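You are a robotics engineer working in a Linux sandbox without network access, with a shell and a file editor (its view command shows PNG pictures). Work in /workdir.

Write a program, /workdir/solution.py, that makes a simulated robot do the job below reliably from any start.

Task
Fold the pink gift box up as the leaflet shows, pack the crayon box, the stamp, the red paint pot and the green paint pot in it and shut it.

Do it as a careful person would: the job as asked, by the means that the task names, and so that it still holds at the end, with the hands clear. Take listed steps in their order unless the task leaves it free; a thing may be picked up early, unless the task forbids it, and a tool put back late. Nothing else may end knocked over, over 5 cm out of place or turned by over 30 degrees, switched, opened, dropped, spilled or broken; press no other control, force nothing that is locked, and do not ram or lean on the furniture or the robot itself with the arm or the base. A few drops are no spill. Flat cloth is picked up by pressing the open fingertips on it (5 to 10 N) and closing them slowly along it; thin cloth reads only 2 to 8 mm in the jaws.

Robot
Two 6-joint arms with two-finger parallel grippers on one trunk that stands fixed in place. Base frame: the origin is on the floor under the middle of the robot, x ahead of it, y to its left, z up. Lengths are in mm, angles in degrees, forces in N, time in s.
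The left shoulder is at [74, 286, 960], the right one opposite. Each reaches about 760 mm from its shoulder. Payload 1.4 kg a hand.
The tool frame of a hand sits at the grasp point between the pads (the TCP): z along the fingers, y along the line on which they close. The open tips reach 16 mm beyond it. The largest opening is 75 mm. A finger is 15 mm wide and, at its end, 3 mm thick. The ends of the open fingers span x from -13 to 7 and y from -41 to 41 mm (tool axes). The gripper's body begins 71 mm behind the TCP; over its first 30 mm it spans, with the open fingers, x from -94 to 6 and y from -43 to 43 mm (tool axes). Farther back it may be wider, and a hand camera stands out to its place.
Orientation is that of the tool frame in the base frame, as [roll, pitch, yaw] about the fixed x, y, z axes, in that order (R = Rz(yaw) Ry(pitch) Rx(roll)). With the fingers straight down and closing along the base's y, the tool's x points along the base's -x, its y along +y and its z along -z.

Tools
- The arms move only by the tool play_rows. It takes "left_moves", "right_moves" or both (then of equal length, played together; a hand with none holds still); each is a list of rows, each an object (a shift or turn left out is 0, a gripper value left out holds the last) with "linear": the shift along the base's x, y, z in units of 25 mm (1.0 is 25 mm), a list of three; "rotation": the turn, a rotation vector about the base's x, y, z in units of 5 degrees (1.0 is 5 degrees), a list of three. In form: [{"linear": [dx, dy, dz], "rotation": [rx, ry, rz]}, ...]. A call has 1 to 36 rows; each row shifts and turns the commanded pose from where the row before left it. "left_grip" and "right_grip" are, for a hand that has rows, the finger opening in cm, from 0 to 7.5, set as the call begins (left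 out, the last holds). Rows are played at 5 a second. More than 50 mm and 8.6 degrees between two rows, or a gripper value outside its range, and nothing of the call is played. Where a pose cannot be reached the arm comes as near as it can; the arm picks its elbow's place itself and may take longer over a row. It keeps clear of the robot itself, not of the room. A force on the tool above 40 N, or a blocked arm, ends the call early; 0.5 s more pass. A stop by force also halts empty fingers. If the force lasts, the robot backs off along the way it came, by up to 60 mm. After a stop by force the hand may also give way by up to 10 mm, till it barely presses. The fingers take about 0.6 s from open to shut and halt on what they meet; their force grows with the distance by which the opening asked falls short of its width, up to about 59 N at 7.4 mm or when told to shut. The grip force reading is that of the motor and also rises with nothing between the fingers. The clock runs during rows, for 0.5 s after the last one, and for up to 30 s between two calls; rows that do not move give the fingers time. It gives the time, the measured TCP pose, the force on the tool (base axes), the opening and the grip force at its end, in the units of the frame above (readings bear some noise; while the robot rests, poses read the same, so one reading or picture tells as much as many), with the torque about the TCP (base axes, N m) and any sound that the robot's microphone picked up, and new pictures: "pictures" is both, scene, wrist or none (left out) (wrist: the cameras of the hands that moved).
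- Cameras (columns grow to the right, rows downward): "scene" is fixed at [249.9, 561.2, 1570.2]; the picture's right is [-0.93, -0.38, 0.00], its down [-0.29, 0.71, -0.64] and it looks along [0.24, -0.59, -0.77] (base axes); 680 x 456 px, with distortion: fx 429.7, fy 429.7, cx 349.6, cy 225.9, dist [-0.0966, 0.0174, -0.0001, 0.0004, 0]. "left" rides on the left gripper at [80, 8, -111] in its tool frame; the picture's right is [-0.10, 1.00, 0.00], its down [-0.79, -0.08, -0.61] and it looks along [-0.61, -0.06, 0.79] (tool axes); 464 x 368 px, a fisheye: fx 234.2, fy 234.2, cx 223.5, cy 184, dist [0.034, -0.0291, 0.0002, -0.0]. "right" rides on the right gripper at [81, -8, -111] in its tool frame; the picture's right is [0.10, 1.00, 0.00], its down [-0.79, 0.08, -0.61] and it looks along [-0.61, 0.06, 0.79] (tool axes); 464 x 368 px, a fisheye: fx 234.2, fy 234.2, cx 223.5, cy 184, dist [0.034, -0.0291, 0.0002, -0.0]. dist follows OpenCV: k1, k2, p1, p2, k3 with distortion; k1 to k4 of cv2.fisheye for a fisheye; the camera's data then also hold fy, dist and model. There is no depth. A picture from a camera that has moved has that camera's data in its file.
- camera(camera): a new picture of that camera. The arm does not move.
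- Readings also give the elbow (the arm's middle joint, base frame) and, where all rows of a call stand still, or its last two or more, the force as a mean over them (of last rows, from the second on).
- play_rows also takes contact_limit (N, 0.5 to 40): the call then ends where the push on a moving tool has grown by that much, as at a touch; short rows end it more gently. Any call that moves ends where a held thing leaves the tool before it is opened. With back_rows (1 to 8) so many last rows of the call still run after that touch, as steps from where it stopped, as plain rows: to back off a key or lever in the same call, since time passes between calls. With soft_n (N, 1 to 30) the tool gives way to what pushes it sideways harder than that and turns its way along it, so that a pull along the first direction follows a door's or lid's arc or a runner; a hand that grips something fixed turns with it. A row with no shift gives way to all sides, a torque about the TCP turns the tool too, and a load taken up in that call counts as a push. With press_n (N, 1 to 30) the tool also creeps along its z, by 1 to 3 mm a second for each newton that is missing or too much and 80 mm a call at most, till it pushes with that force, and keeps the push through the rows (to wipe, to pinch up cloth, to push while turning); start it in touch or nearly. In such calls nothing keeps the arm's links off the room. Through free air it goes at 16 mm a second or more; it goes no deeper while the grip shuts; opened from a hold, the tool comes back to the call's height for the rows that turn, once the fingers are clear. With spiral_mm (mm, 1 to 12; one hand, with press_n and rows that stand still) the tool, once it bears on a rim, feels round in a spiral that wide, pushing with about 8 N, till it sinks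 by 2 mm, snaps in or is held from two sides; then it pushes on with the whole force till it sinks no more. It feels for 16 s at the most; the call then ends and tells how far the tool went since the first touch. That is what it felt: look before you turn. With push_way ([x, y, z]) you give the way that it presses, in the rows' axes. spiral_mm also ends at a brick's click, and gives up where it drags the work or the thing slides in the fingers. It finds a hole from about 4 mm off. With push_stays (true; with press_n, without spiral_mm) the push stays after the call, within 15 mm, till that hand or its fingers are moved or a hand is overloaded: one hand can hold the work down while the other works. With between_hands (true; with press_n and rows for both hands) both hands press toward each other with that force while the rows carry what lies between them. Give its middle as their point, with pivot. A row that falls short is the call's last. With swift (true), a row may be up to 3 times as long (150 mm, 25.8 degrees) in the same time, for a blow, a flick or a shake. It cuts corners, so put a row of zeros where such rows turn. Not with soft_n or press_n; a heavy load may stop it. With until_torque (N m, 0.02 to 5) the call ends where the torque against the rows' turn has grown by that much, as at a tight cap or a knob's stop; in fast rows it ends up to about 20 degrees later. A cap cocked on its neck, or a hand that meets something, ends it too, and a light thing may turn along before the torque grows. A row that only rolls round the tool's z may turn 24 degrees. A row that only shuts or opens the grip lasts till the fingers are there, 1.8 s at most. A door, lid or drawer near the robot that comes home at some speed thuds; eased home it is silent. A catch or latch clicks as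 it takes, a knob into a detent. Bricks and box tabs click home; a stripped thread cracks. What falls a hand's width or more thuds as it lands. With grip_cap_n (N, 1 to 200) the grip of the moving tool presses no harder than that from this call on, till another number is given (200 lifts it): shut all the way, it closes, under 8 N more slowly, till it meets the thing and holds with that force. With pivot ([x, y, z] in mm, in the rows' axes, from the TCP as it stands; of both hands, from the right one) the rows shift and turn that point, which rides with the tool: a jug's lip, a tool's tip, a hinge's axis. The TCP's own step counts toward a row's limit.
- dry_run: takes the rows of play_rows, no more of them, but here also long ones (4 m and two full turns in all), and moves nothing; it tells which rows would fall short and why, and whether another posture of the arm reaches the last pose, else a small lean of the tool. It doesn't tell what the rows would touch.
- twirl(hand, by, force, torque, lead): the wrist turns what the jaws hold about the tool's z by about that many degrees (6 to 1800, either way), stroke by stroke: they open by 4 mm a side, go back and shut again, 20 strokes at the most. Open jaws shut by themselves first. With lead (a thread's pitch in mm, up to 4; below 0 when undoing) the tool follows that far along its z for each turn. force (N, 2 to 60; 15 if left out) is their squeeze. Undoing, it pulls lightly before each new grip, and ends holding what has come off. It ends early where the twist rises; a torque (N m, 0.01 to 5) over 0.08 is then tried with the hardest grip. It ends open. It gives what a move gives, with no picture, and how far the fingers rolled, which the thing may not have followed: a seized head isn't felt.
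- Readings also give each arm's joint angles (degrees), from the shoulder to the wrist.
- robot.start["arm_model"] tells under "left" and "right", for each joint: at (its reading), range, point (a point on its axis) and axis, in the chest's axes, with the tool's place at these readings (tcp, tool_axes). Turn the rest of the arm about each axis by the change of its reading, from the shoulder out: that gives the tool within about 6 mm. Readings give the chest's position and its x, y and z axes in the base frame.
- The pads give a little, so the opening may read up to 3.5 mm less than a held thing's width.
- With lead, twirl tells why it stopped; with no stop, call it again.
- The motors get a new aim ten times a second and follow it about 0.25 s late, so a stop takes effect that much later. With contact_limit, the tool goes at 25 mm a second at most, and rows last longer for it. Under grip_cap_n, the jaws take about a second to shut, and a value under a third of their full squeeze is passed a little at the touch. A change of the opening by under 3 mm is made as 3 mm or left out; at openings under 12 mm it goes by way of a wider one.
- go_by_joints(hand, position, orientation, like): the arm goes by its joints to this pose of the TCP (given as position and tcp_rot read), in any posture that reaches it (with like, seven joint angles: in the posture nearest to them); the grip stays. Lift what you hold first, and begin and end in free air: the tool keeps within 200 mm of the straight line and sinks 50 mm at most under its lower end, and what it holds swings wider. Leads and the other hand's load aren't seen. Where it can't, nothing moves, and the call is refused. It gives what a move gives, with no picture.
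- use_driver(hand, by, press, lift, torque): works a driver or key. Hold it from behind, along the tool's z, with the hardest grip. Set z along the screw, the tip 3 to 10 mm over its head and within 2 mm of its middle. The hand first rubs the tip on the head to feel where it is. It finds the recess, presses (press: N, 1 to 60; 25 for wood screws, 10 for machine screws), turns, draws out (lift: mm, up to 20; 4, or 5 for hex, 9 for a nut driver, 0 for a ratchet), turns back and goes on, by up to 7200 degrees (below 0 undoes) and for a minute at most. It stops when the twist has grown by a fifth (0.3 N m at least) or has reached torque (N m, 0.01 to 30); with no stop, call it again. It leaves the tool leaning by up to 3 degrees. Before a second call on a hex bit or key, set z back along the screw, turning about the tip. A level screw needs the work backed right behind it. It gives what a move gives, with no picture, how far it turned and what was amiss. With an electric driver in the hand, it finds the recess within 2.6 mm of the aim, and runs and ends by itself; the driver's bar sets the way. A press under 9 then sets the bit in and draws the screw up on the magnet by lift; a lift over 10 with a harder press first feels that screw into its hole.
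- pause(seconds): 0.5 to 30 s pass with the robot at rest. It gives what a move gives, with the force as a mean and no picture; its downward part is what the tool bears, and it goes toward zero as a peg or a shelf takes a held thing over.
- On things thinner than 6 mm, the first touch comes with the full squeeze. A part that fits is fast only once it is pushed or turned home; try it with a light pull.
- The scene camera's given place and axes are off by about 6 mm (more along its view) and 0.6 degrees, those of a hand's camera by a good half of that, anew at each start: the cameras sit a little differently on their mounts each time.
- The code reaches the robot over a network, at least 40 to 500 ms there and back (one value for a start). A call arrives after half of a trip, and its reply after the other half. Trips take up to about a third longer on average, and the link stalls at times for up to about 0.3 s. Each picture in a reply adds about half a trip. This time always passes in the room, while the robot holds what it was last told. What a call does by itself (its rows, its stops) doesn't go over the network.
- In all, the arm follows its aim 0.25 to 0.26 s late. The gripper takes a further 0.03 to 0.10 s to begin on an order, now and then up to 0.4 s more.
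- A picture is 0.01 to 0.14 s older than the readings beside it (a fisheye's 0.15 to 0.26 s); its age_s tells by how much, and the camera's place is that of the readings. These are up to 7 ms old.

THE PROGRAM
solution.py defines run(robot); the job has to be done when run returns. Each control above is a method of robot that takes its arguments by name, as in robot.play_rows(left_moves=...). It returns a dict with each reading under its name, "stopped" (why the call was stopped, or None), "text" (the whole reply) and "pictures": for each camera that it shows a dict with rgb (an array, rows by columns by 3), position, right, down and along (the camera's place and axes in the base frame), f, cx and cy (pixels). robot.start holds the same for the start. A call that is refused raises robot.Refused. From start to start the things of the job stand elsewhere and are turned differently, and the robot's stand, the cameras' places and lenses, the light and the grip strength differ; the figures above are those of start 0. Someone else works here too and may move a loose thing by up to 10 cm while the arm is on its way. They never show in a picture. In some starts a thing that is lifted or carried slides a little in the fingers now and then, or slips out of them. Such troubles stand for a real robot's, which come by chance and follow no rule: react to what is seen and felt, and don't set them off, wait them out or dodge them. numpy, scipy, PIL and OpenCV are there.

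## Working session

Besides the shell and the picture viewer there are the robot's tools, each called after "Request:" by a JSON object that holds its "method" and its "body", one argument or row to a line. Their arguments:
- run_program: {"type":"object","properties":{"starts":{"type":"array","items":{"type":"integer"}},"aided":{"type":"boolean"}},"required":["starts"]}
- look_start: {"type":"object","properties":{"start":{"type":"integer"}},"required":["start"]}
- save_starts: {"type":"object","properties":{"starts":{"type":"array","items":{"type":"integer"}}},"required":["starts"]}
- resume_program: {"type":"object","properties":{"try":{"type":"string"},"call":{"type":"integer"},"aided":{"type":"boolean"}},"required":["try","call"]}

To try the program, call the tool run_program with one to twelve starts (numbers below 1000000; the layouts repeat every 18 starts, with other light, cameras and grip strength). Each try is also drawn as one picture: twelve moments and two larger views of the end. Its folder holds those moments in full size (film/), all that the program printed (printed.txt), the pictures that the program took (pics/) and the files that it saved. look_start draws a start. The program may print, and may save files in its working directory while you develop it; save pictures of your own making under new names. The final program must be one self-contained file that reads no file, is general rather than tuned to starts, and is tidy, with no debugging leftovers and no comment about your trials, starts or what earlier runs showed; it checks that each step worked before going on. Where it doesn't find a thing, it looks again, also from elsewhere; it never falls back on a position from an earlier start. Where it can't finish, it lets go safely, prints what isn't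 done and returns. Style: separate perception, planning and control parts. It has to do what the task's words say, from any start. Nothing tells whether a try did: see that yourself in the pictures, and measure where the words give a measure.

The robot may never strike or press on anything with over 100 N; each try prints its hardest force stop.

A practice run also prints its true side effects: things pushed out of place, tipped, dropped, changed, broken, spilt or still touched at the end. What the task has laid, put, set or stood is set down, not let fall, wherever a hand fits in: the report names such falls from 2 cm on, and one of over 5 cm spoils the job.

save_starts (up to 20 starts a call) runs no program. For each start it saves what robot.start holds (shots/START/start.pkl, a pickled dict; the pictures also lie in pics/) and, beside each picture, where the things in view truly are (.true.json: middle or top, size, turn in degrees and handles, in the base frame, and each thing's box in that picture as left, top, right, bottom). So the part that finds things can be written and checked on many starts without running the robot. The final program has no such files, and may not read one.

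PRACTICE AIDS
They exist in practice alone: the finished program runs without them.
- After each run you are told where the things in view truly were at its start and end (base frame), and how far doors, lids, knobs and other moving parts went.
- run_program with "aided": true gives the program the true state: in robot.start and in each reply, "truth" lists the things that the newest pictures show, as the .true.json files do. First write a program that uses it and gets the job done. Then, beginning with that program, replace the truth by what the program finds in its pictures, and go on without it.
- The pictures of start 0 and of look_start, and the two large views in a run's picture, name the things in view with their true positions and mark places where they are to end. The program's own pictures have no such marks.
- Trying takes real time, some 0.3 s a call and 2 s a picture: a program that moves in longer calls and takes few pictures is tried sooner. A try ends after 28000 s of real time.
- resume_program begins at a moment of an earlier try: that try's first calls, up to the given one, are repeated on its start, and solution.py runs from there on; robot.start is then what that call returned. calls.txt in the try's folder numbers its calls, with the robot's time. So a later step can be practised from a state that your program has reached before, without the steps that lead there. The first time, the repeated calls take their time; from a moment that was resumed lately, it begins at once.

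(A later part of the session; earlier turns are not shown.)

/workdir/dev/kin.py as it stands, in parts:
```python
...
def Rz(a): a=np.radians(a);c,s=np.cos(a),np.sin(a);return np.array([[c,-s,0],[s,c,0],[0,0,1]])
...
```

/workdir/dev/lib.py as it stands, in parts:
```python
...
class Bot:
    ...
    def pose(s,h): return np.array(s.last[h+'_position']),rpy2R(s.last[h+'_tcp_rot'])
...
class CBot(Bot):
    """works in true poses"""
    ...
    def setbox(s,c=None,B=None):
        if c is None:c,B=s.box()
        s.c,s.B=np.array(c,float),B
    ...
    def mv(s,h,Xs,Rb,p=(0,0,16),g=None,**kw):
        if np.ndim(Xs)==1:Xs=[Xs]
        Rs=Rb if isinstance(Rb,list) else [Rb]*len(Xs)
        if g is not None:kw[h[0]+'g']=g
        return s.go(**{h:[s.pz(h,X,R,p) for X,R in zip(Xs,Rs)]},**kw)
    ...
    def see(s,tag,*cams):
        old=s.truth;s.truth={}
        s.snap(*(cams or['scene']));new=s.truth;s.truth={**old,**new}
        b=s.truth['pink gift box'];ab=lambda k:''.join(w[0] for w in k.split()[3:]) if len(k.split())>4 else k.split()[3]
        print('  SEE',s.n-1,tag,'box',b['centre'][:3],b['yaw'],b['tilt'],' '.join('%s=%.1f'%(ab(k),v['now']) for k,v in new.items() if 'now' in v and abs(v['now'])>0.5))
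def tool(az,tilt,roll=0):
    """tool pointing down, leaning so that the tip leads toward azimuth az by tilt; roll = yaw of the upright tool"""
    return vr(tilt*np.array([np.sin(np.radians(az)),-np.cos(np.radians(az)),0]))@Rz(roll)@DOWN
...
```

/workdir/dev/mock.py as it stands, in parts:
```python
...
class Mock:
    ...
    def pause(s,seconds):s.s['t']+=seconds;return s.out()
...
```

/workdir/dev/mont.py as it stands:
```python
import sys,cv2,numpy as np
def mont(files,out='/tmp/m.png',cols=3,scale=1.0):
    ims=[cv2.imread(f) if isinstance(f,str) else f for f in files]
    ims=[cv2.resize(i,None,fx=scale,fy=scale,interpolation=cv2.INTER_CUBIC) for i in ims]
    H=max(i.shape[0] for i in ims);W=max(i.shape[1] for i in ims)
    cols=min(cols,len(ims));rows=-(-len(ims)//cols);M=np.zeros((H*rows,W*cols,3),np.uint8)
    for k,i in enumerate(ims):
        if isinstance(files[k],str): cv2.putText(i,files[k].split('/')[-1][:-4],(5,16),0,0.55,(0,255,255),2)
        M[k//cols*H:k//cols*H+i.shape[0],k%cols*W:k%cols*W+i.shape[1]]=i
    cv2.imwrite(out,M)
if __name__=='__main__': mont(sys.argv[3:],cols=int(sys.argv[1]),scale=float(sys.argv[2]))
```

View /tmp/m.png

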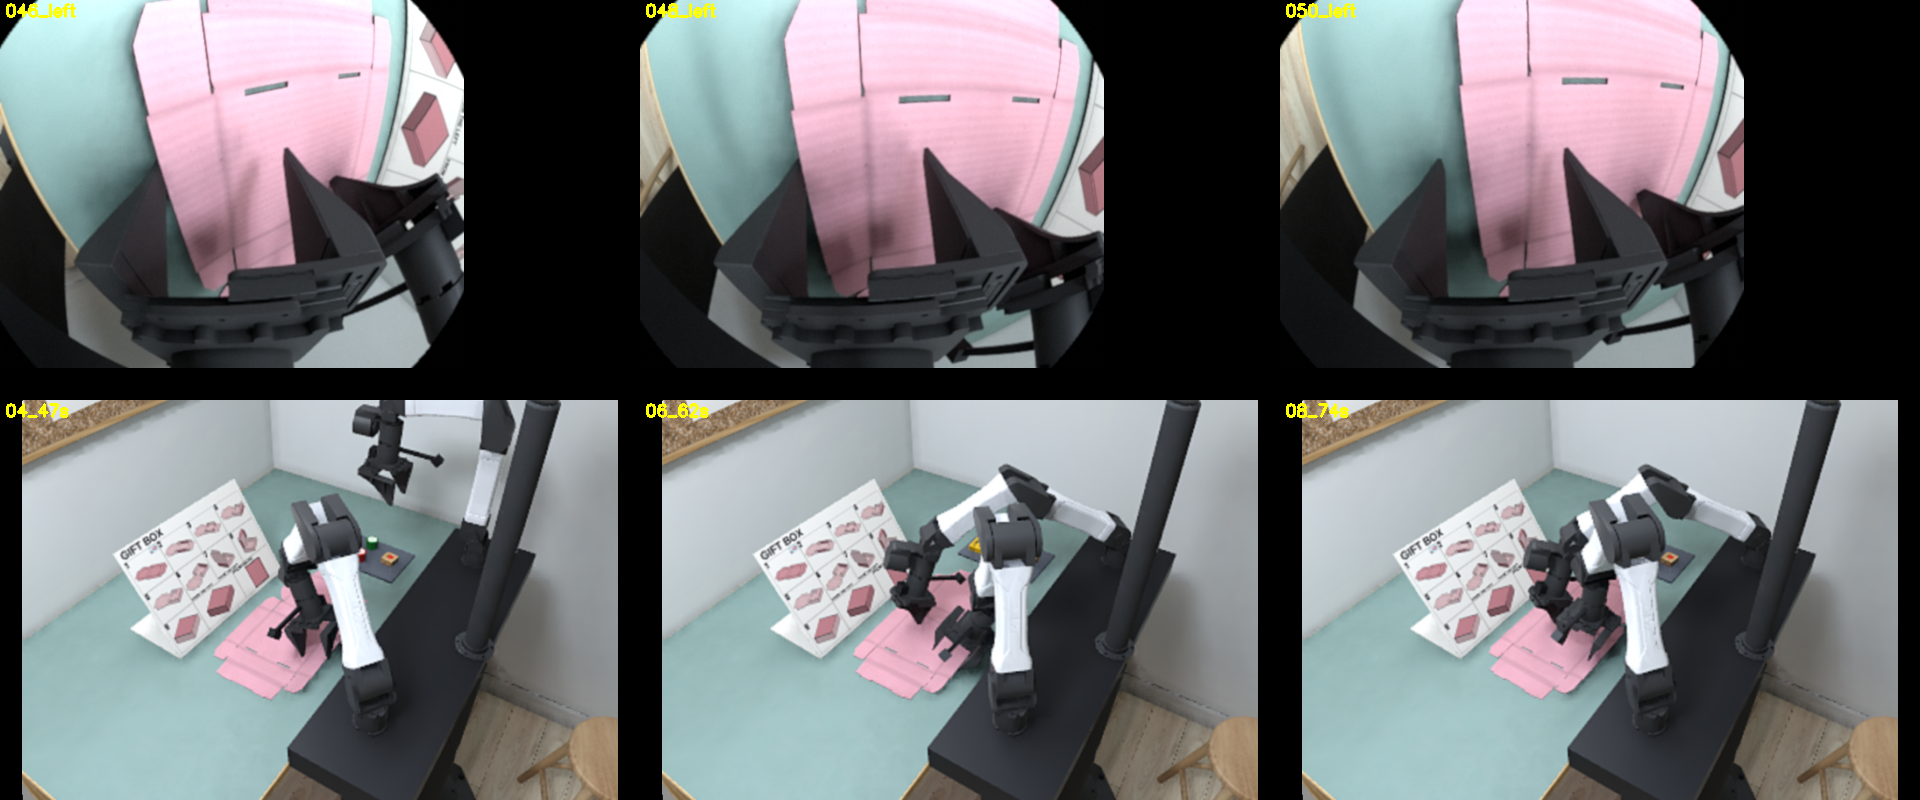

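```bash
cd /workdir; cat > solution.py <<'E'
import sys,os,time
sys.path.insert(0,'/workdir/dev')
from lib import *
def run(robot):
    b=CBot(robot,600);b.setbox([396,124,740],Rz(2));h='left'
    g=75;pi=(0,g/2,16);R0=tool(0,1,-90)
    b.mv(h,[[-59,20,40],[-59,20,10]],R0,pi,g=g);b.mv(h,[-59,20,3],R0,pi,still=1);b.both('',h)
    b.rel(h,[-4,0,-36],still=1,step=12);b.both('press',h)
    b.rel(h,[0,0,0],lg=0,grip_cap_n=18,still=1);b.both('sq',h);b.see('sq',h)
    for i in range(9):
        g=b.last['left_finger_gap']
        b.arc(h,[0,6,0],(0,g/2,16),2,d=(0,0,-2));b.both('rot',h);print(b.last['left_torque']);b.see('rot',h)
        if b.last['left_gripper_force']<1:break
    b.rel(h,[0,0,0],lg=75,still=2);b.see('open',h)
E
timeout 60 python3 dev/mock.py 11 | tail -1
```

```text
MOCK DONE calls 9 t 9.200000000000001
```

Request:
{"method": "resume_program", "body": {
  "try": "018_start11",
  "call": 13,
  "aided": true
}}

```text
start 11: the program ran to its end; ended at 58 s after 25 calls; force stops 1, the hardest at 45 N; side effects: gift box is still touched; picture: runs/021_start11/film.png
truly, at the start (base frame, mm): pink gift box middle [401.0, 124.0, 741.0], turned -179.0 degrees; crayon box middle [475.0, -313.0, 757.0], turned -88.0 degrees; pink gift box inside top [402.0, 122.0, 743.0], turned -179.0 degrees; stamp middle [310.0, -309.0, 758.0], turned -97.0 degrees; red paint pot middle [394.0, -273.0, 763.0], turned -111.0 degrees; green paint pot middle [392.0, -349.0, 763.0], turned -71.0 degrees; pink gift box right back ear middle [295.0, 23.0, 741.0], turned to 0.0 degrees (shut 90.0, open 0.0); pink gift box right side middle [292.0, 122.0, 741.0], turned to 0.0 degrees (shut 90.0, open 0.0); goods board middle [390.0, -311.0, 744.0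], turned -91.0 degrees; pink gift box right lid wing middle [307.0, -74.0, 741.0], turned to 0.0 degrees (shut 90.0, open 0.0); pink gift box back wall middle [404.0, 25.0, 741.0], turned to -0.0 degrees (shut 90.0, open 0.0); pink gift box lid flap middle [408.0, -158.0, 741.0], turned to 0.0 degrees (shut 90.0, open 0.0); pink gift box lid middle [406.0, -69.0, 741.0], turned to 0.0 degrees (shut 90.0, open 0.0); pink gift box right front ear middle [290.0, 223.0, 741.0], turned to -0.0 degrees (shut 90.0, open 0.0); pink gift box front wall middle [399.0, 223.0, 741.0], turned to -0.0 degrees (shut 90.0, open 0.0); pink gift box wall top middle [398.0, 249.0, 741.0], turned to -0.0 degrees (shut 90.0, open 0.0)
truly, at the end (base frame, mm): pink gift box middle [424.0, 116.0, 742.0], turned -174.0 degrees; crayon box middle [475.0, -313.0, 757.0], turned -88.0 degrees; pink gift box inside top [424.0, 115.0, 743.0], turned -174.0 degrees; stamp middle [310.0, -309.0, 758.0], turned -97.0 degrees; red paint pot middle [394.0, -273.0, 763.0], turned -111.0 degrees; green paint pot middle [392.0, -349.0, 763.0], turned -71.0 degrees; pink gift box right side middle [316.0, 104.0, 746.0], turned to 11.7 degrees (shut 90.0, open 0.0); pink gift box right front ear middle [305.0, 205.0, 746.0], turned to 0.2 degrees (shut 90.0, open 0.0); pink gift box right back ear middle [327.0, 6.0, 746.0], turned to 0.1 degrees (shut 90.0, open 0.0); pink gift box front wall middle [413.0, 215.0, 742.0], turned to 0.2 degrees (shut 90.0, open 0.0); pink gift box wall top middle [410.0, 241.0, 742.0], turned to -0.0 degrees (shut 90.0, open 0.0); pink gift box back wall middle [435.0, 18.0, 742.0], turned to 0.0 degrees (shut 90.0, open 0.0); pink gift box inner wall middle [407.0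, 266.0, 742.0], turned to -0.0 degrees (shut 90.0, open 0.0); pink gift box left side middle [532.0, 129.0, 742.0], turned to 0.0 degrees (shut 90.0, open 0.0); pink gift box right lid wing middle [348.0, -90.0, 742.0], turned to 0.6 degrees (shut 90.0, open 0.0); pink gift box left front ear middle [521.0, 230.0, 742.0], turned to 0.0 degrees (shut 90.0, open 0.0)
truly, parts that move: pink gift box right back ear turns from 90 (shut) to 0 (open) degrees: 0 at the start, 0 to 0.1 on the way, 0.1 at the end; pink gift box right side turns from 90 (shut) to 0 (open) degrees: 0 at the start, 0 to 51.3 on the way, 11.7 at the end; pink gift box right lid wing turns from 90 (shut) to 0 (open) degrees: 0 at the start, 0 to 0.6 on the way, 0.6 at the end; pink gift box back wall turns from 90 (shut) to 0 (open) degrees: -0 at the start, -0 to -0 on the way, 0 at the end; pink gift box lid flap turns from 90 (shut) to 0 (open) degrees: 0 at the start, 0 to 0 on the way, 0 at the end; pink gift box lid turns from 90 (shut) to 0 (open) degrees: 0 at the start, 0 to 0 on the way, 0 at the end; pink gift box right front ear turns from 90 (shut) to 0 (open) degrees: -0 at the start, -0 to 0.2 on the way, 0.2 at the end; pink gift box front wall turns from 90 (shut) to 0 (open) degrees: -0 at the start, -0 to 0.2 on the way, 0.2 at the end
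restored 0.4000000000000199 /workdir/runs/018_start11/state.pkl
 y+ [-58.6  18.4   4.1] y- [-133.6   18.4    2.9] F [-0.4 -0.1  2.1] gap 75.0 gf 0.0
press y+ [-58.6  18.8   1. ] y- [-133.2   18.6   -1.9] F [-6.7  1.2 29.8] gap 74.6 gf 0.1
sq y+ [-59.5  19.2   0.7] y- [-131.8   19.    -2. ] F [-6.1  0.1 28.7] gap 72.4 gf 14.1
  SEE 0 sq box [395.0, 124.0, 741.0] -178.0 0 rs=6.8
rot y+ [-58.8  18.9   0.6] y- [-130.8   18.9    3.5] F [-6.9 -1.2 26. ] gap 72.0 gf 15.3
[0.03, -0.76, -0.05]
  SEE 1 rot box [395.0, 124.0, 741.0] -178.0 0 rs=14.3
rot y+ [-58.1  18.1   1.2] y- [-127.9   18.    12. ] F [-5.5 -0.6 24.2] gap 70.6 gf 15.4
[-0.04, -0.68, -0.13]
  SEE 2 rot box [395.0, 124.0, 741.0] -178.0 0 rs=25.5
rot y+ [-65.5  19.    1.5] y- [-124.7   18.    18.7] F [ 0.3 -3.9 22. ] gap 61.6 gf 7.9
[0.0, -0.55, -0.2]
  SEE 3 rot box [395.0, 124.0, 741.0] -178.0 0 rs=35.0
rot y+ [-83.6  19.1   2.4] y- [-121.1   17.6   19.6] F [ 2.9 -3.8 16.1] gap 41.2 gf 10.2
[0.17, -0.21, 0.05]
  SEE 4 rot box [399.0, 123.0, 741.0] -178.0 0 rs=28.3
rot y+ [-83.8  19.    3. ] y- [-118.1   17.4   23.4] F [ 1.6 -1.9 16.6] gap 40.0 gf 15.6
[0.07, -0.3, -0.12]
  SEE 5 rot box [399.0, 123.0, 741.0] -178.0 0 rs=34.6
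rot y+ [-83.7  19.7   2.8] y- [-115.7   18.    26.8] F [-4.2  0.6 15.6] gap 40.0 gf 15.1
[0.01, -0.38, -0.18]
  SEE 6 rot box [399.0, 123.0, 741.0] -178.0 0 rs=40.9
rot y+ [-83.2  18.9   3.4] y- [-111.9   16.9   30.6] F [ 1.6 -0.3 13.6] gap 39.6 gf 15.5
[0.0, -0.28, -0.15]
  SEE 7 rot box [399.0, 124.0, 741.0] -178.0 0 rs=46.8
rot y+ [-81.9  18.5   4.1] y- [-107.9   15.6   33.6] F [-17.9  10.1  20.3] gap 39.4 gf 14.6
[-1.47, -2.24, -0.52]
  SEE 8 rot box [401.0, 125.0, 741.0] -176.0 0 rs=51.2
UNREACHABLE left [313.7 131.  723.1] [ 28.4  77.3  59.5  88.9  66.9 -67.5]
STOP stopped in row 2 (left hand): the force on the tool passed its limit at 45 N (the readings are from after the stop); the commanded pose is now the measured one []
rot y+ [-77.2  12.3  11.3] y- [-101.5    7.5   38. ] F [ 1.6 -2.2  0.7] gap 36.4 gf 0.0
[-0.03, -0.03, 0.15]
  SEE 9 rot box [420.0, 119.0, 742.0] -173.0 0 rs=18.0
  SEE 10 open box [424.0, 116.0, 742.0] -174.0 0 rs=11.7 rlw=0.6
```

```bash
cd /workdir; tail -14 runs/021_start11/calls.txt; cat > solution.py <<'E'
import sys,os,time
sys.path.insert(0,'/workdir/dev')
from lib import *
def run(robot):
    b=CBot(robot,600);h='left'
    if robot.start['t']==0:b.setbox()
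    b.see('start',h,'scene')
    for g in(44,50,58,70):
        b.rel(h,[0,0,3],lg=g,grip_cap_n=200,still=1);b.both('open',h);b.see('open',h)
    b.r.pause(seconds=10);b.see('later',h)
E
timeout 60 python3 dev/mock.py 11 | tail -1;  f=(runs/021_start11/pics/*left.png); python3 dev/mont.py 3 1.0 ${f[-4]} ${f[-2]} ${f[-1]} runs/021_start11/film/{08,09,11}*.png
```

```text
25 44.6 s play_rows
26 45.0 s camera
27 47.0 s play_rows
28 47.3 s camera
29 48.8 s play_rows
30 49.1 s camera
31 51.2 s play_rows
32 51.5 s camera
33 53.0 s play_rows
34 53.4 s camera
35 54.8 s play_rows
36 55.1 s camera
37 57.0 s play_rows
38 57.4 s camera
MOCK DONE calls 12 t 13.6
```

View /tmp/m.png

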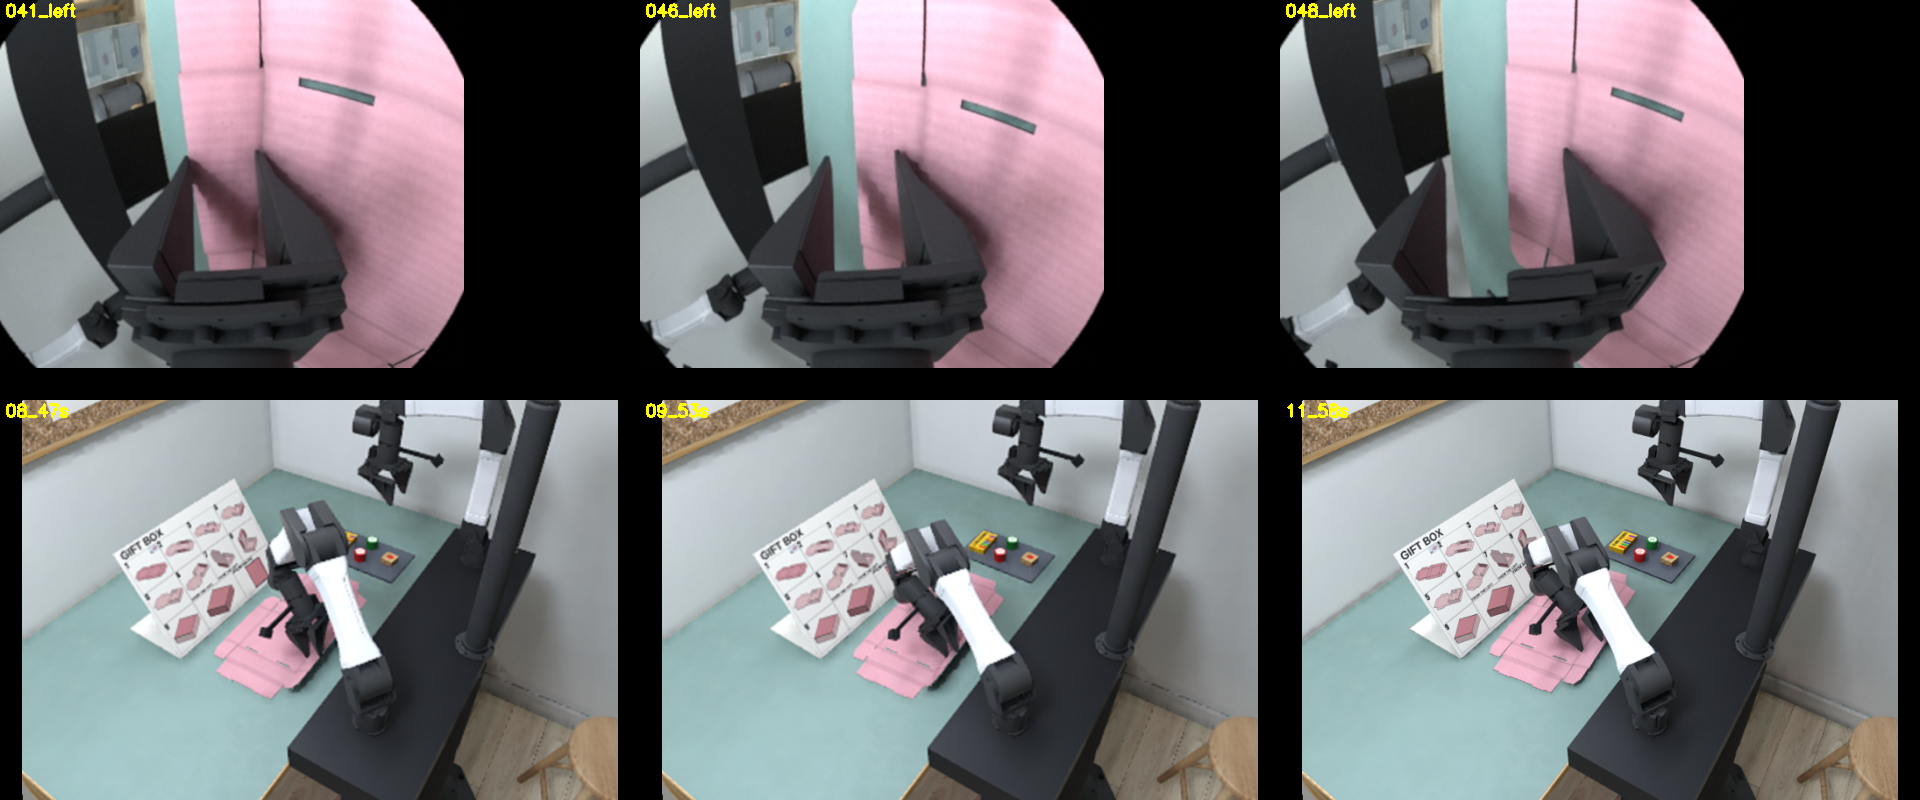

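Request:
{"method": "resume_program", "body": {
  "try": "021_start11",
  "call": 32,
  "aided": true
}}

```text
start 11: the program ran to its end; ended at 72 s after 12 calls; force stops 0; side effects: gift box is still touched; gift box right side is still touched; picture: runs/022_start11/film.png
truly, at the start (base frame, mm): pink gift box middle [401.0, 124.0, 741.0], turned -179.0 degrees; crayon box middle [475.0, -313.0, 757.0], turned -88.0 degrees; pink gift box inside top [402.0, 122.0, 743.0], turned -179.0 degrees; stamp middle [310.0, -309.0, 758.0], turned -97.0 degrees; red paint pot middle [394.0, -273.0, 763.0], turned -111.0 degrees; green paint pot middle [392.0, -349.0, 763.0], turned -71.0 degrees; pink gift box right back ear middle [295.0, 23.0, 741.0], turned to 0.0 degrees (shut 90.0, open 0.0); pink gift box right side middle [292.0, 122.0, 741.0], turned to 0.0 degrees (shut 90.0, open 0.0); goods board middle [390.0, -311.0, 744.0], turned -91.0 degrees; pink gift box right lid wing middle [307.0, -74.0, 741.0], turned to 0.0 degrees (shut 90.0, open 0.0); pink gift box back wall middle [404.0, 25.0, 741.0], turned to -0.0 degrees (shut 90.0, open 0.0); pink gift box lid flap middle [408.0, -158.0, 741.0], turned to 0.0 degrees (shut 90.0, open 0.0); pink gift box lid middle [406.0, -69.0, 741.0], turned to 0.0 degrees (shut 90.0, open 0.0); pink gift box right front ear middle [290.0, 223.0, 741.0], turned to -0.0 degrees (shut 90.0, open 0.0); pink gift box front wall middle [399.0, 223.0, 741.0], turned to -0.0 degrees (shut 90.0, open 0.0); pink gift box wall top middle [398.0, 249.0, 741.0], turned to -0.0 degrees (shut 90.0, open 0.0)
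truly, at the end (base frame, mm): pink gift box middle [398.0, 124.0, 742.0], turned -178.0 degrees; crayon box middle [475.0, -313.0, 757.0], turned -88.0 degrees; pink gift box inside top [398.0, 122.0, 743.0], turned -178.0 degrees; stamp middle [310.0, -309.0, 758.0], turned -97.0 degrees; red paint pot middle [394.0, -273.0, 763.0], turned -111.0 degrees; green paint pot middle [392.0, -349.0, 763.0], turned -71.0 degrees; pink gift box right side middle [291.0, 120.0, 749.0], turned to 19.8 degrees (shut 90.0, open 0.0); pink gift box right front ear middle [287.0, 222.0, 749.0], turned to 0.0 degrees (shut 90.0, open 0.0); pink gift box right back ear middle [294.0, 22.0, 749.0], turned to 0.0 degrees (shut 90.0, open 0.0); pink gift box front wall middle [395.0, 223.0, 742.0], turned to 0.1 degrees (shut 90.0, open 0.0); pink gift box wall top middle [394.0, 249.0, 742.0], turned to -0.0 degrees (shut 90.0, open 0.0); pink gift box back wall middle [402.0, 25.0, 742.0], turned to 0.0 degrees (shut 90.0, open 0.0); pink gift box inner wall middle [393.0, 275.0, 742.0], turned to -0.0 degrees (shut 90.0, open 0.0); pink gift box left side middle [507.0, 128.0, 742.0], turned to 0.0 degrees (shut 90.0, open 0.0); pink gift box right lid wing middle [306.0, -75.0, 742.0], turned to 0.0 degrees (shut 90.0, open 0.0); pink gift box left front ear middle [504.0, 229.0, 742.0], turned to 0.0 degrees (shut 90.0, open 0.0)
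truly, parts that move: pink gift box right back ear turns from 90 (shut) to 0 (open) degrees: 0 at the start, 0 to 0 on the way, 0 at the end; pink gift box right side turns from 90 (shut) to 0 (open) degrees: 0 at the start, 0 to 46.8 on the way, 19.8 at the end; pink gift box right lid wing turns from 90 (shut) to 0 (open) degrees: 0 at the start, 0 to 0 on the way, 0 at the end; pink gift box back wall turns from 90 (shut) to 0 (open) degrees: -0 at the start, -0 to -0 on the way, 0 at the end; pink gift box lid flap turns from 90 (shut) to 0 (open) degrees: 0 at the start, 0 to 0 on the way, 0 at the end; pink gift box lid turns from 90 (shut) to 0 (open) degrees: 0 at the start, 0 to 0 on the way, 0 at the end; pink gift box right front ear turns from 90 (shut) to 0 (open) degrees: -0 at the start, -0 to -0 on the way, 0 at the end; pink gift box front wall turns from 90 (shut) to 0 (open) degrees: -0 at the start, -0 to 0.1 on the way, 0.1 at the end
restored 0.4999999999999858 /workdir/runs/021_start11/state.pkl
  SEE 0 start box [399.0, 124.0, 741.0] -178.0 0 rs=46.8
open y+ [-83.2  18.8   2.7] y- [-114.8   16.5   33. ] F [ 1.8 -0.4 11.5] gap 43.8 gf 0.1
  SEE 1 open box [399.0, 124.0, 742.0] -178.0 0 rs=21.3
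open y+ [-83.4  18.6   2.3] y- [-118.6   15.6   36.5] F [ 3.3 -2.8 11. ] gap 49.2 gf 0.0
  SEE 2 open box [399.0, 124.0, 742.0] -178.0 0 rs=20.8
open y+ [-82.9  19.    2.3] y- [-123.6   15.2   42.9] F [ 5.  -3.   9.3] gap 57.6 gf 0.0
  SEE 3 open box [399.0, 124.0, 742.0] -178.0 0 rs=19.9
open y+ [-83.1  19.8   2.4] y- [-131.    14.5   51.8] F [ 1.8 -2.3  9. ] gap 69.0 gf 0.1
  SEE 4 open box [398.0, 124.0, 742.0] -178.0 0 rs=19.8
  SEE 5 later box [398.0, 124.0, 742.0] -178.0 0 rs=19.8
```

```bash
cd /workdir; tail -1 runs/022_start11/calls.txt
cat > solution.py <<'E'
import sys,os,time
sys.path.insert(0,'/workdir/dev')
from lib import *
def run(robot):
    b=CBot(robot,600);h='left';b.setbox([398,124,740],Rz(2))
    b.rel(h,[0,0,50])
    def at(th,r=22,dz=0):return np.array([-86.5-r*np.cos(np.radians(th)),10,1.3+dz+r*np.sin(np.radians(th))])
    T=lambda th:tool(0,90-th,-90)
    b.mv(h,[-135,10,50],T(55),g=24)
    b.mv(h,[at(20)+[-22,0,12],at(20)+[-14,0,1],at(20)+[0,0,1]],T(55),still=1);b.both('in',h);b.see('in',h)
    b.mv(h,at(55,dz=-3),T(55),g=0,grip_cap_n=30,step=4);b.both('shut',h);b.see('shut',h)
    cur=55
    for th in(90,110,125):
        ths=list(np.linspace(cur,th,5))[1:]
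        b.mv(h,[at(t,dz=-6) for t in ths],[T(t) for t in ths],still=1);b.both('th%d'%th,h);print(b.last['left_torque']);b.see('fold',h)
        cur=th-35
        ths=list(np.linspace(th,cur,5))[1:]
        b.mv(h,[at(t,dz=-3) for t in ths],[T(t) for t in ths],still=1);print(b.last['left_torque']);b.see('back',h)
        b.mv(h,at(cur),T(cur),g=25,still=3);b.see('free',h);b.setbox()
        b.mv(h,at(cur,dz=-3),T(cur),g=0,still=1)
    b.mv(h,at(cur),T(cur),g=25,still=3)
    b.r.pause(seconds=10);b.see('later',h)
E
timeout 60 python3 dev/mock.py 11 | grep -i "unreach\|MOCK\|Error"
```

```text
44 71.4 s camera
UNREACHABLE left [ 272.    36.9 1061.9] [ 45.9  26.   53.  100.4  90.2  45.8]
   mock: unreachable left [ 272.   37. 1029.] [46. 23. 66. 91. 90. 46.]
   mock: unreachable left [ 272.   37. 1045.] [46. 24. 60. 95. 90. 46.]
   mock: unreachable left [ 272.   37. 1062.] [ 46.  26.  53. 100.  90.  46.]
UNREACHABLE left [246.9 114.  809.7] [ 68.8  12.2 145.1   7.1 124.5 -21. ]
   mock: unreachable left [ 270.   42. 1046.] [47. 24. 60. 96. 93. 42.]
   mock: unreachable left [ 269.   47. 1030.] [48. 21. 67. 91. 95. 38.]
   mock: unreachable left [248. 109. 825.] [ 67.  10. 140.  16. 123. -16.]
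   mock: unreachable left [247. 114. 810.] [ 69.  12. 145.   7. 124. -21.]
UNREACHABLE left [252.4 114.5 779.5] [ 67.6  19.9 146.2  -2.4 124.2 -22.4]
UNREACHABLE left [260.6 115.1 768.3] [ 65.9  23.2 146.1  -6.6 123.8 -24.4]
   mock: unreachable left [250. 114. 795.] [ 68.  16. 146.   2. 124. -22.]
   mock: unreachable left [252. 114. 780.] [ 68.  20. 146.  -2. 124. -22.]
   mock: unreachable left [261. 115. 768.] [ 66.  23. 146.  -7. 124. -24.]
MOCK DONE calls 30 t 40.7
```

```bash
cd /workdir; sed -i 's/T(55)/T(60)/g; s/at(55,dz/at(60,dz/; s/cur=55/cur=60/; s/cur=th-35/cur=th-30/' solution.py; timeout 60 python3 dev/mock.py 11 | grep  "UNREACH\|MOCK\|Error"
```

```text
UNREACHABLE left [ 272.    36.9 1061.9] [ 45.9  26.   53.  100.4  90.2  45.8]
UNREACHABLE left [249.  114.2 810.3] [ 65.8  11.2 143.1  10.7 119.3 -23.2]
UNREACHABLE left [254.6 114.6 780.2] [ 64.7  18.5 144.4   1.6 119.  -24.5]
MOCK DONE calls 30 t 39.900000000000006
```

Request:
{"method": "resume_program", "body": {
  "try": "022_start11",
  "call": 44,
  "aided": true
}}

```text
start 11: the program ran to its end; ended at 125 s after 30 calls; force stops 0; side effects: none; picture: runs/023_start11/film.png
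truly, at the start (base frame, mm): pink gift box middle [401.0, 124.0, 741.0], turned -179.0 degrees; crayon box middle [475.0, -313.0, 757.0], turned -88.0 degrees; pink gift box inside top [402.0, 122.0, 743.0], turned -179.0 degrees; stamp middle [310.0, -309.0, 758.0], turned -97.0 degrees; red paint pot middle [394.0, -273.0, 763.0], turned -111.0 degrees; green paint pot middle [392.0, -349.0, 763.0], turned -71.0 degrees; pink gift box right back ear middle [295.0, 23.0, 741.0], turned to 0.0 degrees (shut 90.0, open 0.0); pink gift box right side middle [292.0, 122.0, 741.0], turned to 0.0 degrees (shut 90.0, open 0.0); goods board middle [390.0, -311.0, 744.0], turned -91.0 degrees; pink gift box right lid wing middle [307.0, -74.0, 741.0], turned to 0.0 degrees (shut 90.0, open 0.0); pink gift box back wall middle [404.0, 25.0, 741.0], turned to -0.0 degrees (shut 90.0, open 0.0); pink gift box lid flap middle [408.0, -158.0, 741.0], turned to 0.0 degrees (shut 90.0, open 0.0); pink gift box lid middle [406.0, -69.0, 741.0], turned to 0.0 degrees (shut 90.0, open 0.0); pink gift box right front ear middle [290.0, 223.0, 741.0], turned to -0.0 degrees (shut 90.0, open 0.0); pink gift box front wall middle [399.0, 223.0, 741.0], turned to -0.0 degrees (shut 90.0, open 0.0); pink gift box wall top middle [398.0, 249.0, 741.0], turned to -0.0 degrees (shut 90.0, open 0.0)
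truly, at the end (base frame, mm): pink gift box middle [413.0, 115.0, 742.0], turned -180.0 degrees; crayon box middle [475.0, -313.0, 757.0], turned -88.0 degrees; pink gift box inside top [413.0, 114.0, 743.0], turned -180.0 degrees; stamp middle [310.0, -309.0, 758.0], turned -97.0 degrees; red paint pot middle [394.0, -273.0, 763.0], turned -111.0 degrees; green paint pot middle [392.0, -349.0, 763.0], turned -71.0 degrees; pink gift box right side middle [305.0, 115.0, 748.0], turned to 17.3 degrees (shut 90.0, open 0.0); pink gift box right front ear middle [305.0, 216.0, 748.0], turned to 0.0 degrees (shut 90.0, open 0.0); pink gift box right back ear middle [306.0, 16.0, 748.0], turned to 0.1 degrees (shut 90.0, open 0.0); pink gift box front wall middle [413.0, 215.0, 742.0], turned to 0.1 degrees (shut 90.0, open 0.0); pink gift box back wall middle [414.0, 16.0, 741.0], turned to -0.0 degrees (shut 90.0, open 0.0); pink gift box wall top middle [412.0, 241.0, 742.0], turned to -0.0 degrees (shut 90.0, open 0.0); pink gift box inner wall middle [412.0, 266.0, 742.0], turned to -0.0 degrees (shut 90.0, open 0.0); pink gift box left side middle [522.0, 116.0, 742.0], turned to 0.0 degrees (shut 90.0, open 0.0); pink gift box right lid wing middle [315.0, -81.0, 742.0], turned to 0.9 degrees (shut 90.0, open 0.0); pink gift box left front ear middle [522.0, 218.0, 742.0], turned to 0.0 degrees (shut 90.0, open 0.0)
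truly, parts that move: pink gift box right back ear turns from 90 (shut) to 0 (open) degrees: 0 at the start, 0 to 0.1 on the way, 0.1 at the end; pink gift box right side turns from 90 (shut) to 0 (open) degrees: 0 at the start, 0 to 46.8 on the way, 17.3 at the end; pink gift box right lid wing turns from 90 (shut) to 0 (open) degrees: 0 at the start, 0 to 0.9 on the way, 0.9 at the end; pink gift box back wall turns from 90 (shut) to 0 (open) degrees: -0 at the start, -0 to 2.9 on the way, -0 at the end; pink gift box lid flap turns from 90 (shut) to 0 (open) degrees: 0 at the start, 0 to 0 on the way, 0 at the end; pink gift box lid turns from 90 (shut) to 0 (open) degrees: 0 at the start, 0 to 0.6 on the way, 0 at the end; pink gift box right front ear turns from 90 (shut) to 0 (open) degrees: -0 at the start, -0 to -0 on the way, 0 at the end; pink gift box front wall turns from 90 (shut) to 0 (open) degrees: -0 at the start, -0 to 0.1 on the way, 0.1 at the end
NOT RESTORED
UNREACHABLE left [249.  114.2 810.3] [ 65.8  11.2 143.1  10.7 119.3 -23.2]
UNREACHABLE left [254.6 114.6 780.2] [ 64.7  18.5 144.4   1.6 119.  -24.5]
STOP None ["left hand out of reach, approached as far as the arm can: row 1 (row 1: the arm would meet the robot's body; short by 11.0 mm and 0.0 degrees)"]
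in y+ [-105.7    6.2   20.1] y- [-125.4    7.8    6.1] F [-0.8  0.1  1.7] gap 24.2 gf 0.0
  SEE 0 in box [401.0, 121.0, 757.0] -178.0 10 rs=10.4 bw=2.9 rlw=0.9 lid=0.6
shut y+ [-98.    7.1  14.3] y- [-98.    7.1  14.3] F [ 0.3 -3.9 -3.5] gap 0.0 gf 24.9
  SEE 1 shut box [416.0, 116.0, 742.0] 179.0 0 rs=15.5 rlw=0.9
th90 y+ [-86.4   6.4  16. ] y- [-86.4   6.4  16. ] F [-1.1  1.3  0.5] gap 0.0 gf 24.5
[0.02, -0.02, 0.03]
  SEE 2 fold box [417.0, 115.0, 742.0] 179.0 0 rs=17.3 rlw=0.9
[0.03, 0.05, -0.02]
  SEE 3 back box [416.0, 115.0, 742.0] 179.0 0 rs=17.2 rlw=0.9
  SEE 4 free box [409.0, 118.0, 742.0] -179.0 1 rs=12.3 rlw=0.9
th110 y+ [-78.9   6.1  14.5] y- [-78.9   6.1  14.5] F [-1.7  0.2  1. ] gap 0.0 gf 37.8
[-0.02, -0.03, -0.01]
  SEE 5 fold box [413.0, 115.0, 742.0] -180.0 0 rs=17.3 rlw=0.9
[0.03, 0.04, -0.03]
  SEE 6 back box [413.0, 115.0, 742.0] -180.0 0 rs=17.3 rlw=0.9
  SEE 7 free box [413.0, 115.0, 742.0] -180.0 0 rs=17.3 rlw=0.9
th125 y+ [-72.7   5.5  11.6] y- [-72.7   5.5  11.6] F [-3.   1.2  0.5] gap 0.0 gf 27.1
[0.04, -0.02, -0.05]
  SEE 8 fold box [413.0, 115.0, 742.0] -180.0 0 rs=17.3
[-0.01, 0.0, -0.07]
  SEE 9 back box [413.0, 115.0, 742.0] -180.0 0 rs=17.3 rlw=0.9
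  SEE 10 free box [413.0, 115.0, 742.0] -180.0 0 rs=17.3 rlw=0.9
  SEE 11 later box [413.0, 115.0, 742.0] -180.0 0 rs=17.3 rlw=0.9
```

```bash
cd /workdir; cat >> dev/lib.py <<'E'
def _free(s,h,dz=60,**kw):
    s.rel(h,[0,0,dz],still=2,**kw);s.cmd[h]=s.pose(h)
CBot.free=_free
E
sed -i 's/T(60)/T(65)/g; s/at(60,dz/at(65,dz/; s/cur=60/cur=65/; s/cur=th-30/cur=max(65,th-35)/; s/b.rel(h,\[0,0,50\])/b.free(h)/; s/g=24)/g=28)/; s/\[-22,0,12\]/[-18,0,18]/; s/\[-14,0,1\]/[-14,0,2]/; s/\[-135,10,50\]/[-125,10,50]/' solution.py; timeout 60 python3 dev/mock.py 11 | grep  "UNREACH\|MOCK\|Error"
```

```text
UNREACHABLE left [ 272.    36.9 1071.9] [ 45.9  27.7  48.  103.8  90.2  45.8]
MOCK DONE calls 30 t 40.1
```

Request:
{"method": "resume_program", "body": {
  "try": "022_start11",
  "call": 44,
  "aided": true
}}

```text
start 11: the program ran to its end; ended at 126 s after 30 calls; force stops 0; side effects: none; picture: runs/024_start11/film.png
truly, at the start (base frame, mm): pink gift box middle [401.0, 124.0, 741.0], turned -179.0 degrees; crayon box middle [475.0, -313.0, 757.0], turned -88.0 degrees; pink gift box inside top [402.0, 122.0, 743.0], turned -179.0 degrees; stamp middle [310.0, -309.0, 758.0], turned -97.0 degrees; red paint pot middle [394.0, -273.0, 763.0], turned -111.0 degrees; green paint pot middle [392.0, -349.0, 763.0], turned -71.0 degrees; pink gift box right back ear middle [295.0, 23.0, 741.0], turned to 0.0 degrees (shut 90.0, open 0.0); pink gift box right side middle [292.0, 122.0, 741.0], turned to 0.0 degrees (shut 90.0, open 0.0); goods board middle [390.0, -311.0, 744.0], turned -91.0 degrees; pink gift box right lid wing middle [307.0, -74.0, 741.0], turned to 0.0 degrees (shut 90.0, open 0.0); pink gift box back wall middle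 [404.0, 25.0, 741.0], turned to -0.0 degrees (shut 90.0, open 0.0); pink gift box lid flap middle [408.0, -158.0, 741.0], turned to 0.0 degrees (shut 90.0, open 0.0); pink gift box lid middle [406.0, -69.0, 741.0], turned to 0.0 degrees (shut 90.0, open 0.0); pink gift box right front ear middle [290.0, 223.0, 741.0], turned to -0.0 degrees (shut 90.0, open 0.0); pink gift box front wall middle [399.0, 223.0, 741.0], turned to -0.0 degrees (shut 90.0, open 0.0); pink gift box wall top middle [398.0, 249.0, 741.0], turned to -0.0 degrees (shut 90.0, open 0.0)
truly, at the end (base frame, mm): pink gift box middle [460.0, 121.0, 742.0], turned 179.0 degrees; crayon box middle [475.0, -313.0, 757.0], turned -88.0 degrees; pink gift box inside top [460.0, 119.0, 743.0], turned 179.0 degrees; stamp middle [310.0, -309.0, 758.0], turned -97.0 degrees; red paint pot middle [394.0, -273.0, 763.0], turned -111.0 degrees; green paint pot middle [392.0, -349.0, 763.0], turned -71.0 degrees; pink gift box right side middle [352.0, 123.0, 748.0], turned to 17.3 degrees (shut 90.0, open 0.0); pink gift box right front ear middle [354.0, 225.0, 748.0], turned to -0.0 degrees (shut 90.0, open 0.0); pink gift box right back ear middle [350.0, 25.0, 748.0], turned to 0.0 degrees (shut 90.0, open 0.0); pink gift box front wall middle [462.0, 220.0, 742.0], turned to 0.1 degrees (shut 90.0, open 0.0); pink gift box back wall middle [458.0, 22.0, 742.0], turned to -0.0 degrees (shut 90.0, open 0.0); pink gift box wall top middle [463.0, 246.0, 742.0], turned to -0.0 degrees (shut 90.0, open 0.0); pink gift box inner wall middle [463.0, 271.0, 742.0], turned to -0.0 degrees (shut 90.0, open 0.0); pink gift box left side middle [569.0, 118.0, 742.0], turned to -0.0 degrees (shut 90.0, open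 0.0); pink gift box right lid wing middle [356.0, -73.0, 742.0], turned to 0.0 degrees (shut 90.0, open 0.0); pink gift box left front ear middle [571.0, 220.0, 742.0], turned to 0.0 degrees (shut 90.0, open 0.0)
truly, parts that move: pink gift box right back ear turns from 90 (shut) to 0 (open) degrees: 0 at the start, 0 to 0 on the way, 0 at the end; pink gift box right side turns from 90 (shut) to 0 (open) degrees: 0 at the start, 0 to 19.8 on the way, 17.3 at the end; pink gift box right lid wing turns from 90 (shut) to 0 (open) degrees: 0 at the start, 0 to 0 on the way, 0 at the end; pink gift box back wall turns from 90 (shut) to 0 (open) degrees: -0 at the start, -0 to -0 on the way, -0 at the end; pink gift box lid flap turns from 90 (shut) to 0 (open) degrees: 0 at the start, 0 to 0 on the way, 0 at the end; pink gift box lid turns from 90 (shut) to 0 (open) degrees: 0 at the start, 0 to 0 on the way, -0 at the end; pink gift box right front ear turns from 90 (shut) to 0 (open) degrees: -0 at the start, -0 to -0 on the way, -0 at the end; pink gift box front wall turns from 90 (shut) to 0 (open) degrees: -0 at the start, -0 to 0.1 on the way, 0.1 at the end
NOT RESTORED
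UNREACHABLE left [292.4 134.5 833.9] [ 30.7  52.1  78.2  88.6  69.2 -60.3]
in y+ [-91.9  11.8  18.7] y- [-117.2   12.1    6.2] F [-1.3  0.5  0.4] gap 28.2 gf 0.0
  SEE 0 in box [405.0, 124.0, 742.0] -179.0 0 rs=19.8
shut y+ [-92.9  11.2  18.8] y- [-92.9  11.2  18.8] F [ 0.1 -5.1 -2.5] gap 0.0 gf 40.8
  SEE 1 shut box [434.0, 121.0, 742.0] 179.0 0 rs=17.7
th90 y+ [-83.1  10.3  20.1] y- [-83.1  10.3  20.1] F [-3.8  4.   1.1] gap 0.0 gf 40.4
[0.01, -0.09, 0.03]
  SEE 2 fold box [435.0, 120.0, 742.0] 178.0 0 rs=17.5
[-0.06, -0.01, 0.01]
  SEE 3 back box [435.0, 120.0, 742.0] 178.0 0 rs=17.5
  SEE 4 free box [435.0, 120.0, 742.0] 178.0 0 rs=17.5
th110 y+ [-75.    9.9  18.8] y- [-75.    9.9  18.8] F [-2.5  0.6  1. ] gap 0.0 gf 28.9
[-0.04, -0.03, 0.0]
  SEE 5 fold box [468.0, 118.0, 742.0] 177.0 0 rs=17.9
[0.03, 0.04, -0.03]
  SEE 6 back box [468.0, 118.0, 742.0] 177.0 0 rs=17.9
  SEE 7 free box [460.0, 121.0, 742.0] 179.0 0 rs=17.3
th125 y+ [-61.1   5.4  10. ] y- [-61.1   5.4  10. ] F [-12.7   5.3   1.4] gap 0.0 gf 27.1
[-0.08, -0.31, -0.02]
  SEE 8 fold box [460.0, 121.0, 742.0] 179.0 0 rs=17.3
[0.0, 0.02, -0.07]
  SEE 9 back box [460.0, 121.0, 742.0] 179.0 0 rs=17.3
  SEE 10 free box [460.0, 121.0, 742.0] 179.0 0 rs=17.3
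  SEE 11 later box [460.0, 121.0, 742.0] 179.0 0 rs=17.3
```

```bash
cd /workdir; cat > solution.py <<'E'
import sys,os,time
sys.path.insert(0,'/workdir/dev')
from lib import *
def run(robot):
    b=CBot(robot,900);h='left';b.setbox([398,124,740],Rz(2))
    b.free(h)
    g=75;pi=(0,g/2,16);R0=tool(0,1,-90)
    b.mv(h,[[-59,20,50],[-59,20,10]],R0,pi,g=g);b.mv(h,[-59,20,3],R0,pi,still=1);b.both('',h)
    b.rel(h,[-2,0,-36],still=1,step=12);b.both('press',h)
    b.rel(h,[0,0,0],lg=0,grip_cap_n=13,still=1);b.both('sq',h);b.see('sq',h)
    for i in range(6):
        g=b.last['left_finger_gap']
        b.arc(h,[0,6,0],(0,g/2,16),2,d=(1,0,-4 if i<2 else -1));b.both('rot',h);print(b.last['left_torque']);b.see('rot',h)
        if b.last['left_gripper_force']<1:break
    b.arc(h,[0,-18,0],(0,g/2,16),3);b.both('back',h);b.see('back',h)
    b.rel(h,[0,0,10],lg=75,grip_cap_n=200,still=2);b.free(h,90);b.see('open',h)
E
timeout 60 python3 dev/mock.py 11 | tail -1
```

```text
MOCK DONE calls 13 t 13.5
```

Request:
{"method": "resume_program", "body": {
  "try": "022_start11",
  "call": 44,
  "aided": true
}}

```text
start 11: the program ran to its end; ended at 106 s after 23 calls; force stops 0; side effects: none; picture: runs/025_start11/film.png
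truly, at the start (base frame, mm): pink gift box middle [401.0, 124.0, 741.0], turned -179.0 degrees; crayon box middle [475.0, -313.0, 757.0], turned -88.0 degrees; pink gift box inside top [402.0, 122.0, 743.0], turned -179.0 degrees; stamp middle [310.0, -309.0, 758.0], turned -97.0 degrees; red paint pot middle [394.0, -273.0, 763.0], turned -111.0 degrees; green paint pot middle [392.0, -349.0, 763.0], turned -71.0 degrees; pink gift box right back ear middle [295.0, 23.0, 741.0], turned to 0.0 degrees (shut 90.0, open 0.0); pink gift box right side middle [292.0, 122.0, 741.0], turned to 0.0 degrees (shut 90.0, open 0.0); goods board middle [390.0, -311.0, 744.0], turned -91.0 degrees; pink gift box right lid wing middle [307.0, -74.0, 741.0], turned to 0.0 degrees (shut 90.0, open 0.0); pink gift box back wall middle [404.0, 25.0, 741.0], turned to -0.0 degrees (shut 90.0, open 0.0); pink gift box lid flap middle [408.0, -158.0, 741.0], turned to 0.0 degrees (shut 90.0, open 0.0); pink gift box lid middle [406.0, -69.0, 741.0], turned to 0.0 degrees (shut 90.0, open 0.0); pink gift box right front ear middle [290.0, 223.0, 741.0], turned to -0.0 degrees (shut 90.0, open 0.0); pink gift box front wall middle [399.0, 223.0, 741.0], turned to -0.0 degrees (shut 90.0, open 0.0); pink gift box wall top middle [398.0, 249.0, 741.0], turned to -0.0 degrees (shut 90.0, open 0.0)
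truly, at the end (base frame, mm): pink gift box middle [412.0, 123.0, 742.0], turned -179.0 degrees; crayon box middle [475.0, -313.0, 757.0], turned -88.0 degrees; pink gift box inside top [412.0, 121.0, 743.0], turned -179.0 degrees; stamp middle [310.0, -309.0, 758.0], turned -97.0 degrees; red paint pot middle [394.0, -273.0, 763.0], turned -111.0 degrees; green paint pot middle [392.0, -349.0, 763.0], turned -71.0 degrees; pink gift box right side middle [306.0, 121.0, 753.0], turned to 30.2 degrees (shut 90.0, open 0.0); pink gift box right front ear middle [304.0, 223.0, 753.0], turned to 0.0 degrees (shut 90.0, open 0.0); pink gift box right back ear middle [307.0, 22.0, 753.0], turned to 0.0 degrees (shut 90.0, open 0.0); pink gift box front wall middle [410.0, 222.0, 742.0], turned to 0.0 degrees (shut 90.0, open 0.0); pink gift box wall top middle [410.0, 248.0, 742.0], turned to -0.0 degrees (shut 90.0, open 0.0); pink gift box back wall middle [413.0, 23.0, 742.0], turned to -0.0 degrees (shut 90.0, open 0.0); pink gift box inner wall middle [409.0, 273.0, 742.0], turned to -0.0 degrees (shut 90.0, open 0.0); pink gift box left side middle [521.0, 124.0, 742.0], turned to 0.0 degrees (shut 90.0, open 0.0); pink gift box right lid wing middle [316.0, -75.0, 742.0], turned to 0.0 degrees (shut 90.0, open 0.0); pink gift box left front ear middle [519.0, 226.0, 742.0], turned to 0.0 degrees (shut 90.0, open 0.0)
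truly, parts that move: pink gift box right back ear turns from 90 (shut) to 0 (open) degrees: 0 at the start, 0 to 0 on the way, 0 at the end; pink gift box right side turns from 90 (shut) to 0 (open) degrees: 0 at the start, 0 to 60.9 on the way, 30.2 at the end; pink gift box right lid wing turns from 90 (shut) to 0 (open) degrees: 0 at the start, 0 to 0 on the way, 0 at the end; pink gift box back wall turns from 90 (shut) to 0 (open) degrees: -0 at the start, -0 to 0.1 on the way, -0 at the end; pink gift box lid flap turns from 90 (shut) to 0 (open) degrees: 0 at the start, 0 to 0 on the way, 0 at the end; pink gift box lid turns from 90 (shut) to 0 (open) degrees: 0 at the start, 0 to 0 on the way, 0 at the end; pink gift box right front ear turns from 90 (shut) to 0 (open) degrees: -0 at the start, -0 to -0 on the way, 0 at the end; pink gift box front wall turns from 90 (shut) to 0 (open) degrees: -0 at the start, -0 to 0.1 on the way, 0 at the end
NOT RESTORED
UNREACHABLE left [292.4 134.5 833.9] [ 30.7  52.1  78.2  88.6  69.2 -60.3]
 y+ [-54.2  19.8   5.2] y- [-129.    20.     2.8] F [-1.7  1.7  3.3] gap 74.8 gf 0.1
press y+ [-54.4  20.3   1.5] y- [-129.    20.4   -1.4] F [-3.5 -0.4 25.9] gap 74.6 gf 0.1
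sq y+ [-55.5  20.6   1.3] y- [-127.3   20.7   -1.5] F [-4.2 -1.9 26.9] gap 71.8 gf 11.1
  SEE 0 sq box [399.0, 124.0, 741.0] -178.0 0 rs=20.2
rot y+ [-54.7  20.1   1.2] y- [-124.8   20.3    4.1] F [-6.4 -1.  25.5] gap 70.2 gf 11.6
[0.0, -0.67, -0.1]
  SEE 1 rot box [399.0, 124.0, 741.0] -178.0 0 rs=29.0
rot y+ [-54.5  19.8   1.1] y- [-121.7   20.    11.5] F [-5.1 -1.1 24.3] gap 68.0 gf 9.1
[0.04, -0.54, -0.12]
  SEE 2 rot box [399.0, 124.0, 741.0] -178.0 0 rs=40.5
rot y+ [-57.2  19.7   1.2] y- [-116.9   19.3   17.7] F [-1.9 -0.9 22.1] gap 62.0 gf 7.7
[-0.08, -0.54, -0.14]
  SEE 3 rot box [399.0, 124.0, 741.0] -178.0 0 rs=51.6
rot y+ [-63.5  19.7   1.5] y- [-111.2   18.8   21.2] F [ 4.4 -4.1 17.5] gap 51.6 gf 5.3
[0.04, -0.19, -0.04]
  SEE 4 rot box [406.0, 123.0, 741.0] -179.0 0 rs=52.8
rot y+ [-72.7  19.4   2.5] y- [-107.    18.4   21.9] F [-0.  -3.1 12.9] gap 39.4 gf 13.4
[-0.01, -0.36, -0.12]
  SEE 5 rot box [410.0, 122.0, 741.0] -179.0 0 rs=54.1
rot y+ [-72.2  18.8   2.3] y- [-103.8   17.7   25.4] F [-1.9 -0.6 13.6] gap 39.2 gf 12.8
[-0.13, -0.25, -0.14]
  SEE 6 rot box [410.0, 122.0, 741.0] -179.0 0 rs=60.9
back y+ [-73.6  19.6   2.4] y- [-110.9   18.7   14.7] F [ 2.5 -3.4 20.6] gap 39.2 gf 11.7
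  SEE 7 back box [410.0, 122.0, 741.0] -179.0 0 rs=43.0
  SEE 8 open box [412.0, 123.0, 742.0] -179.0 0 rs=30.2
```

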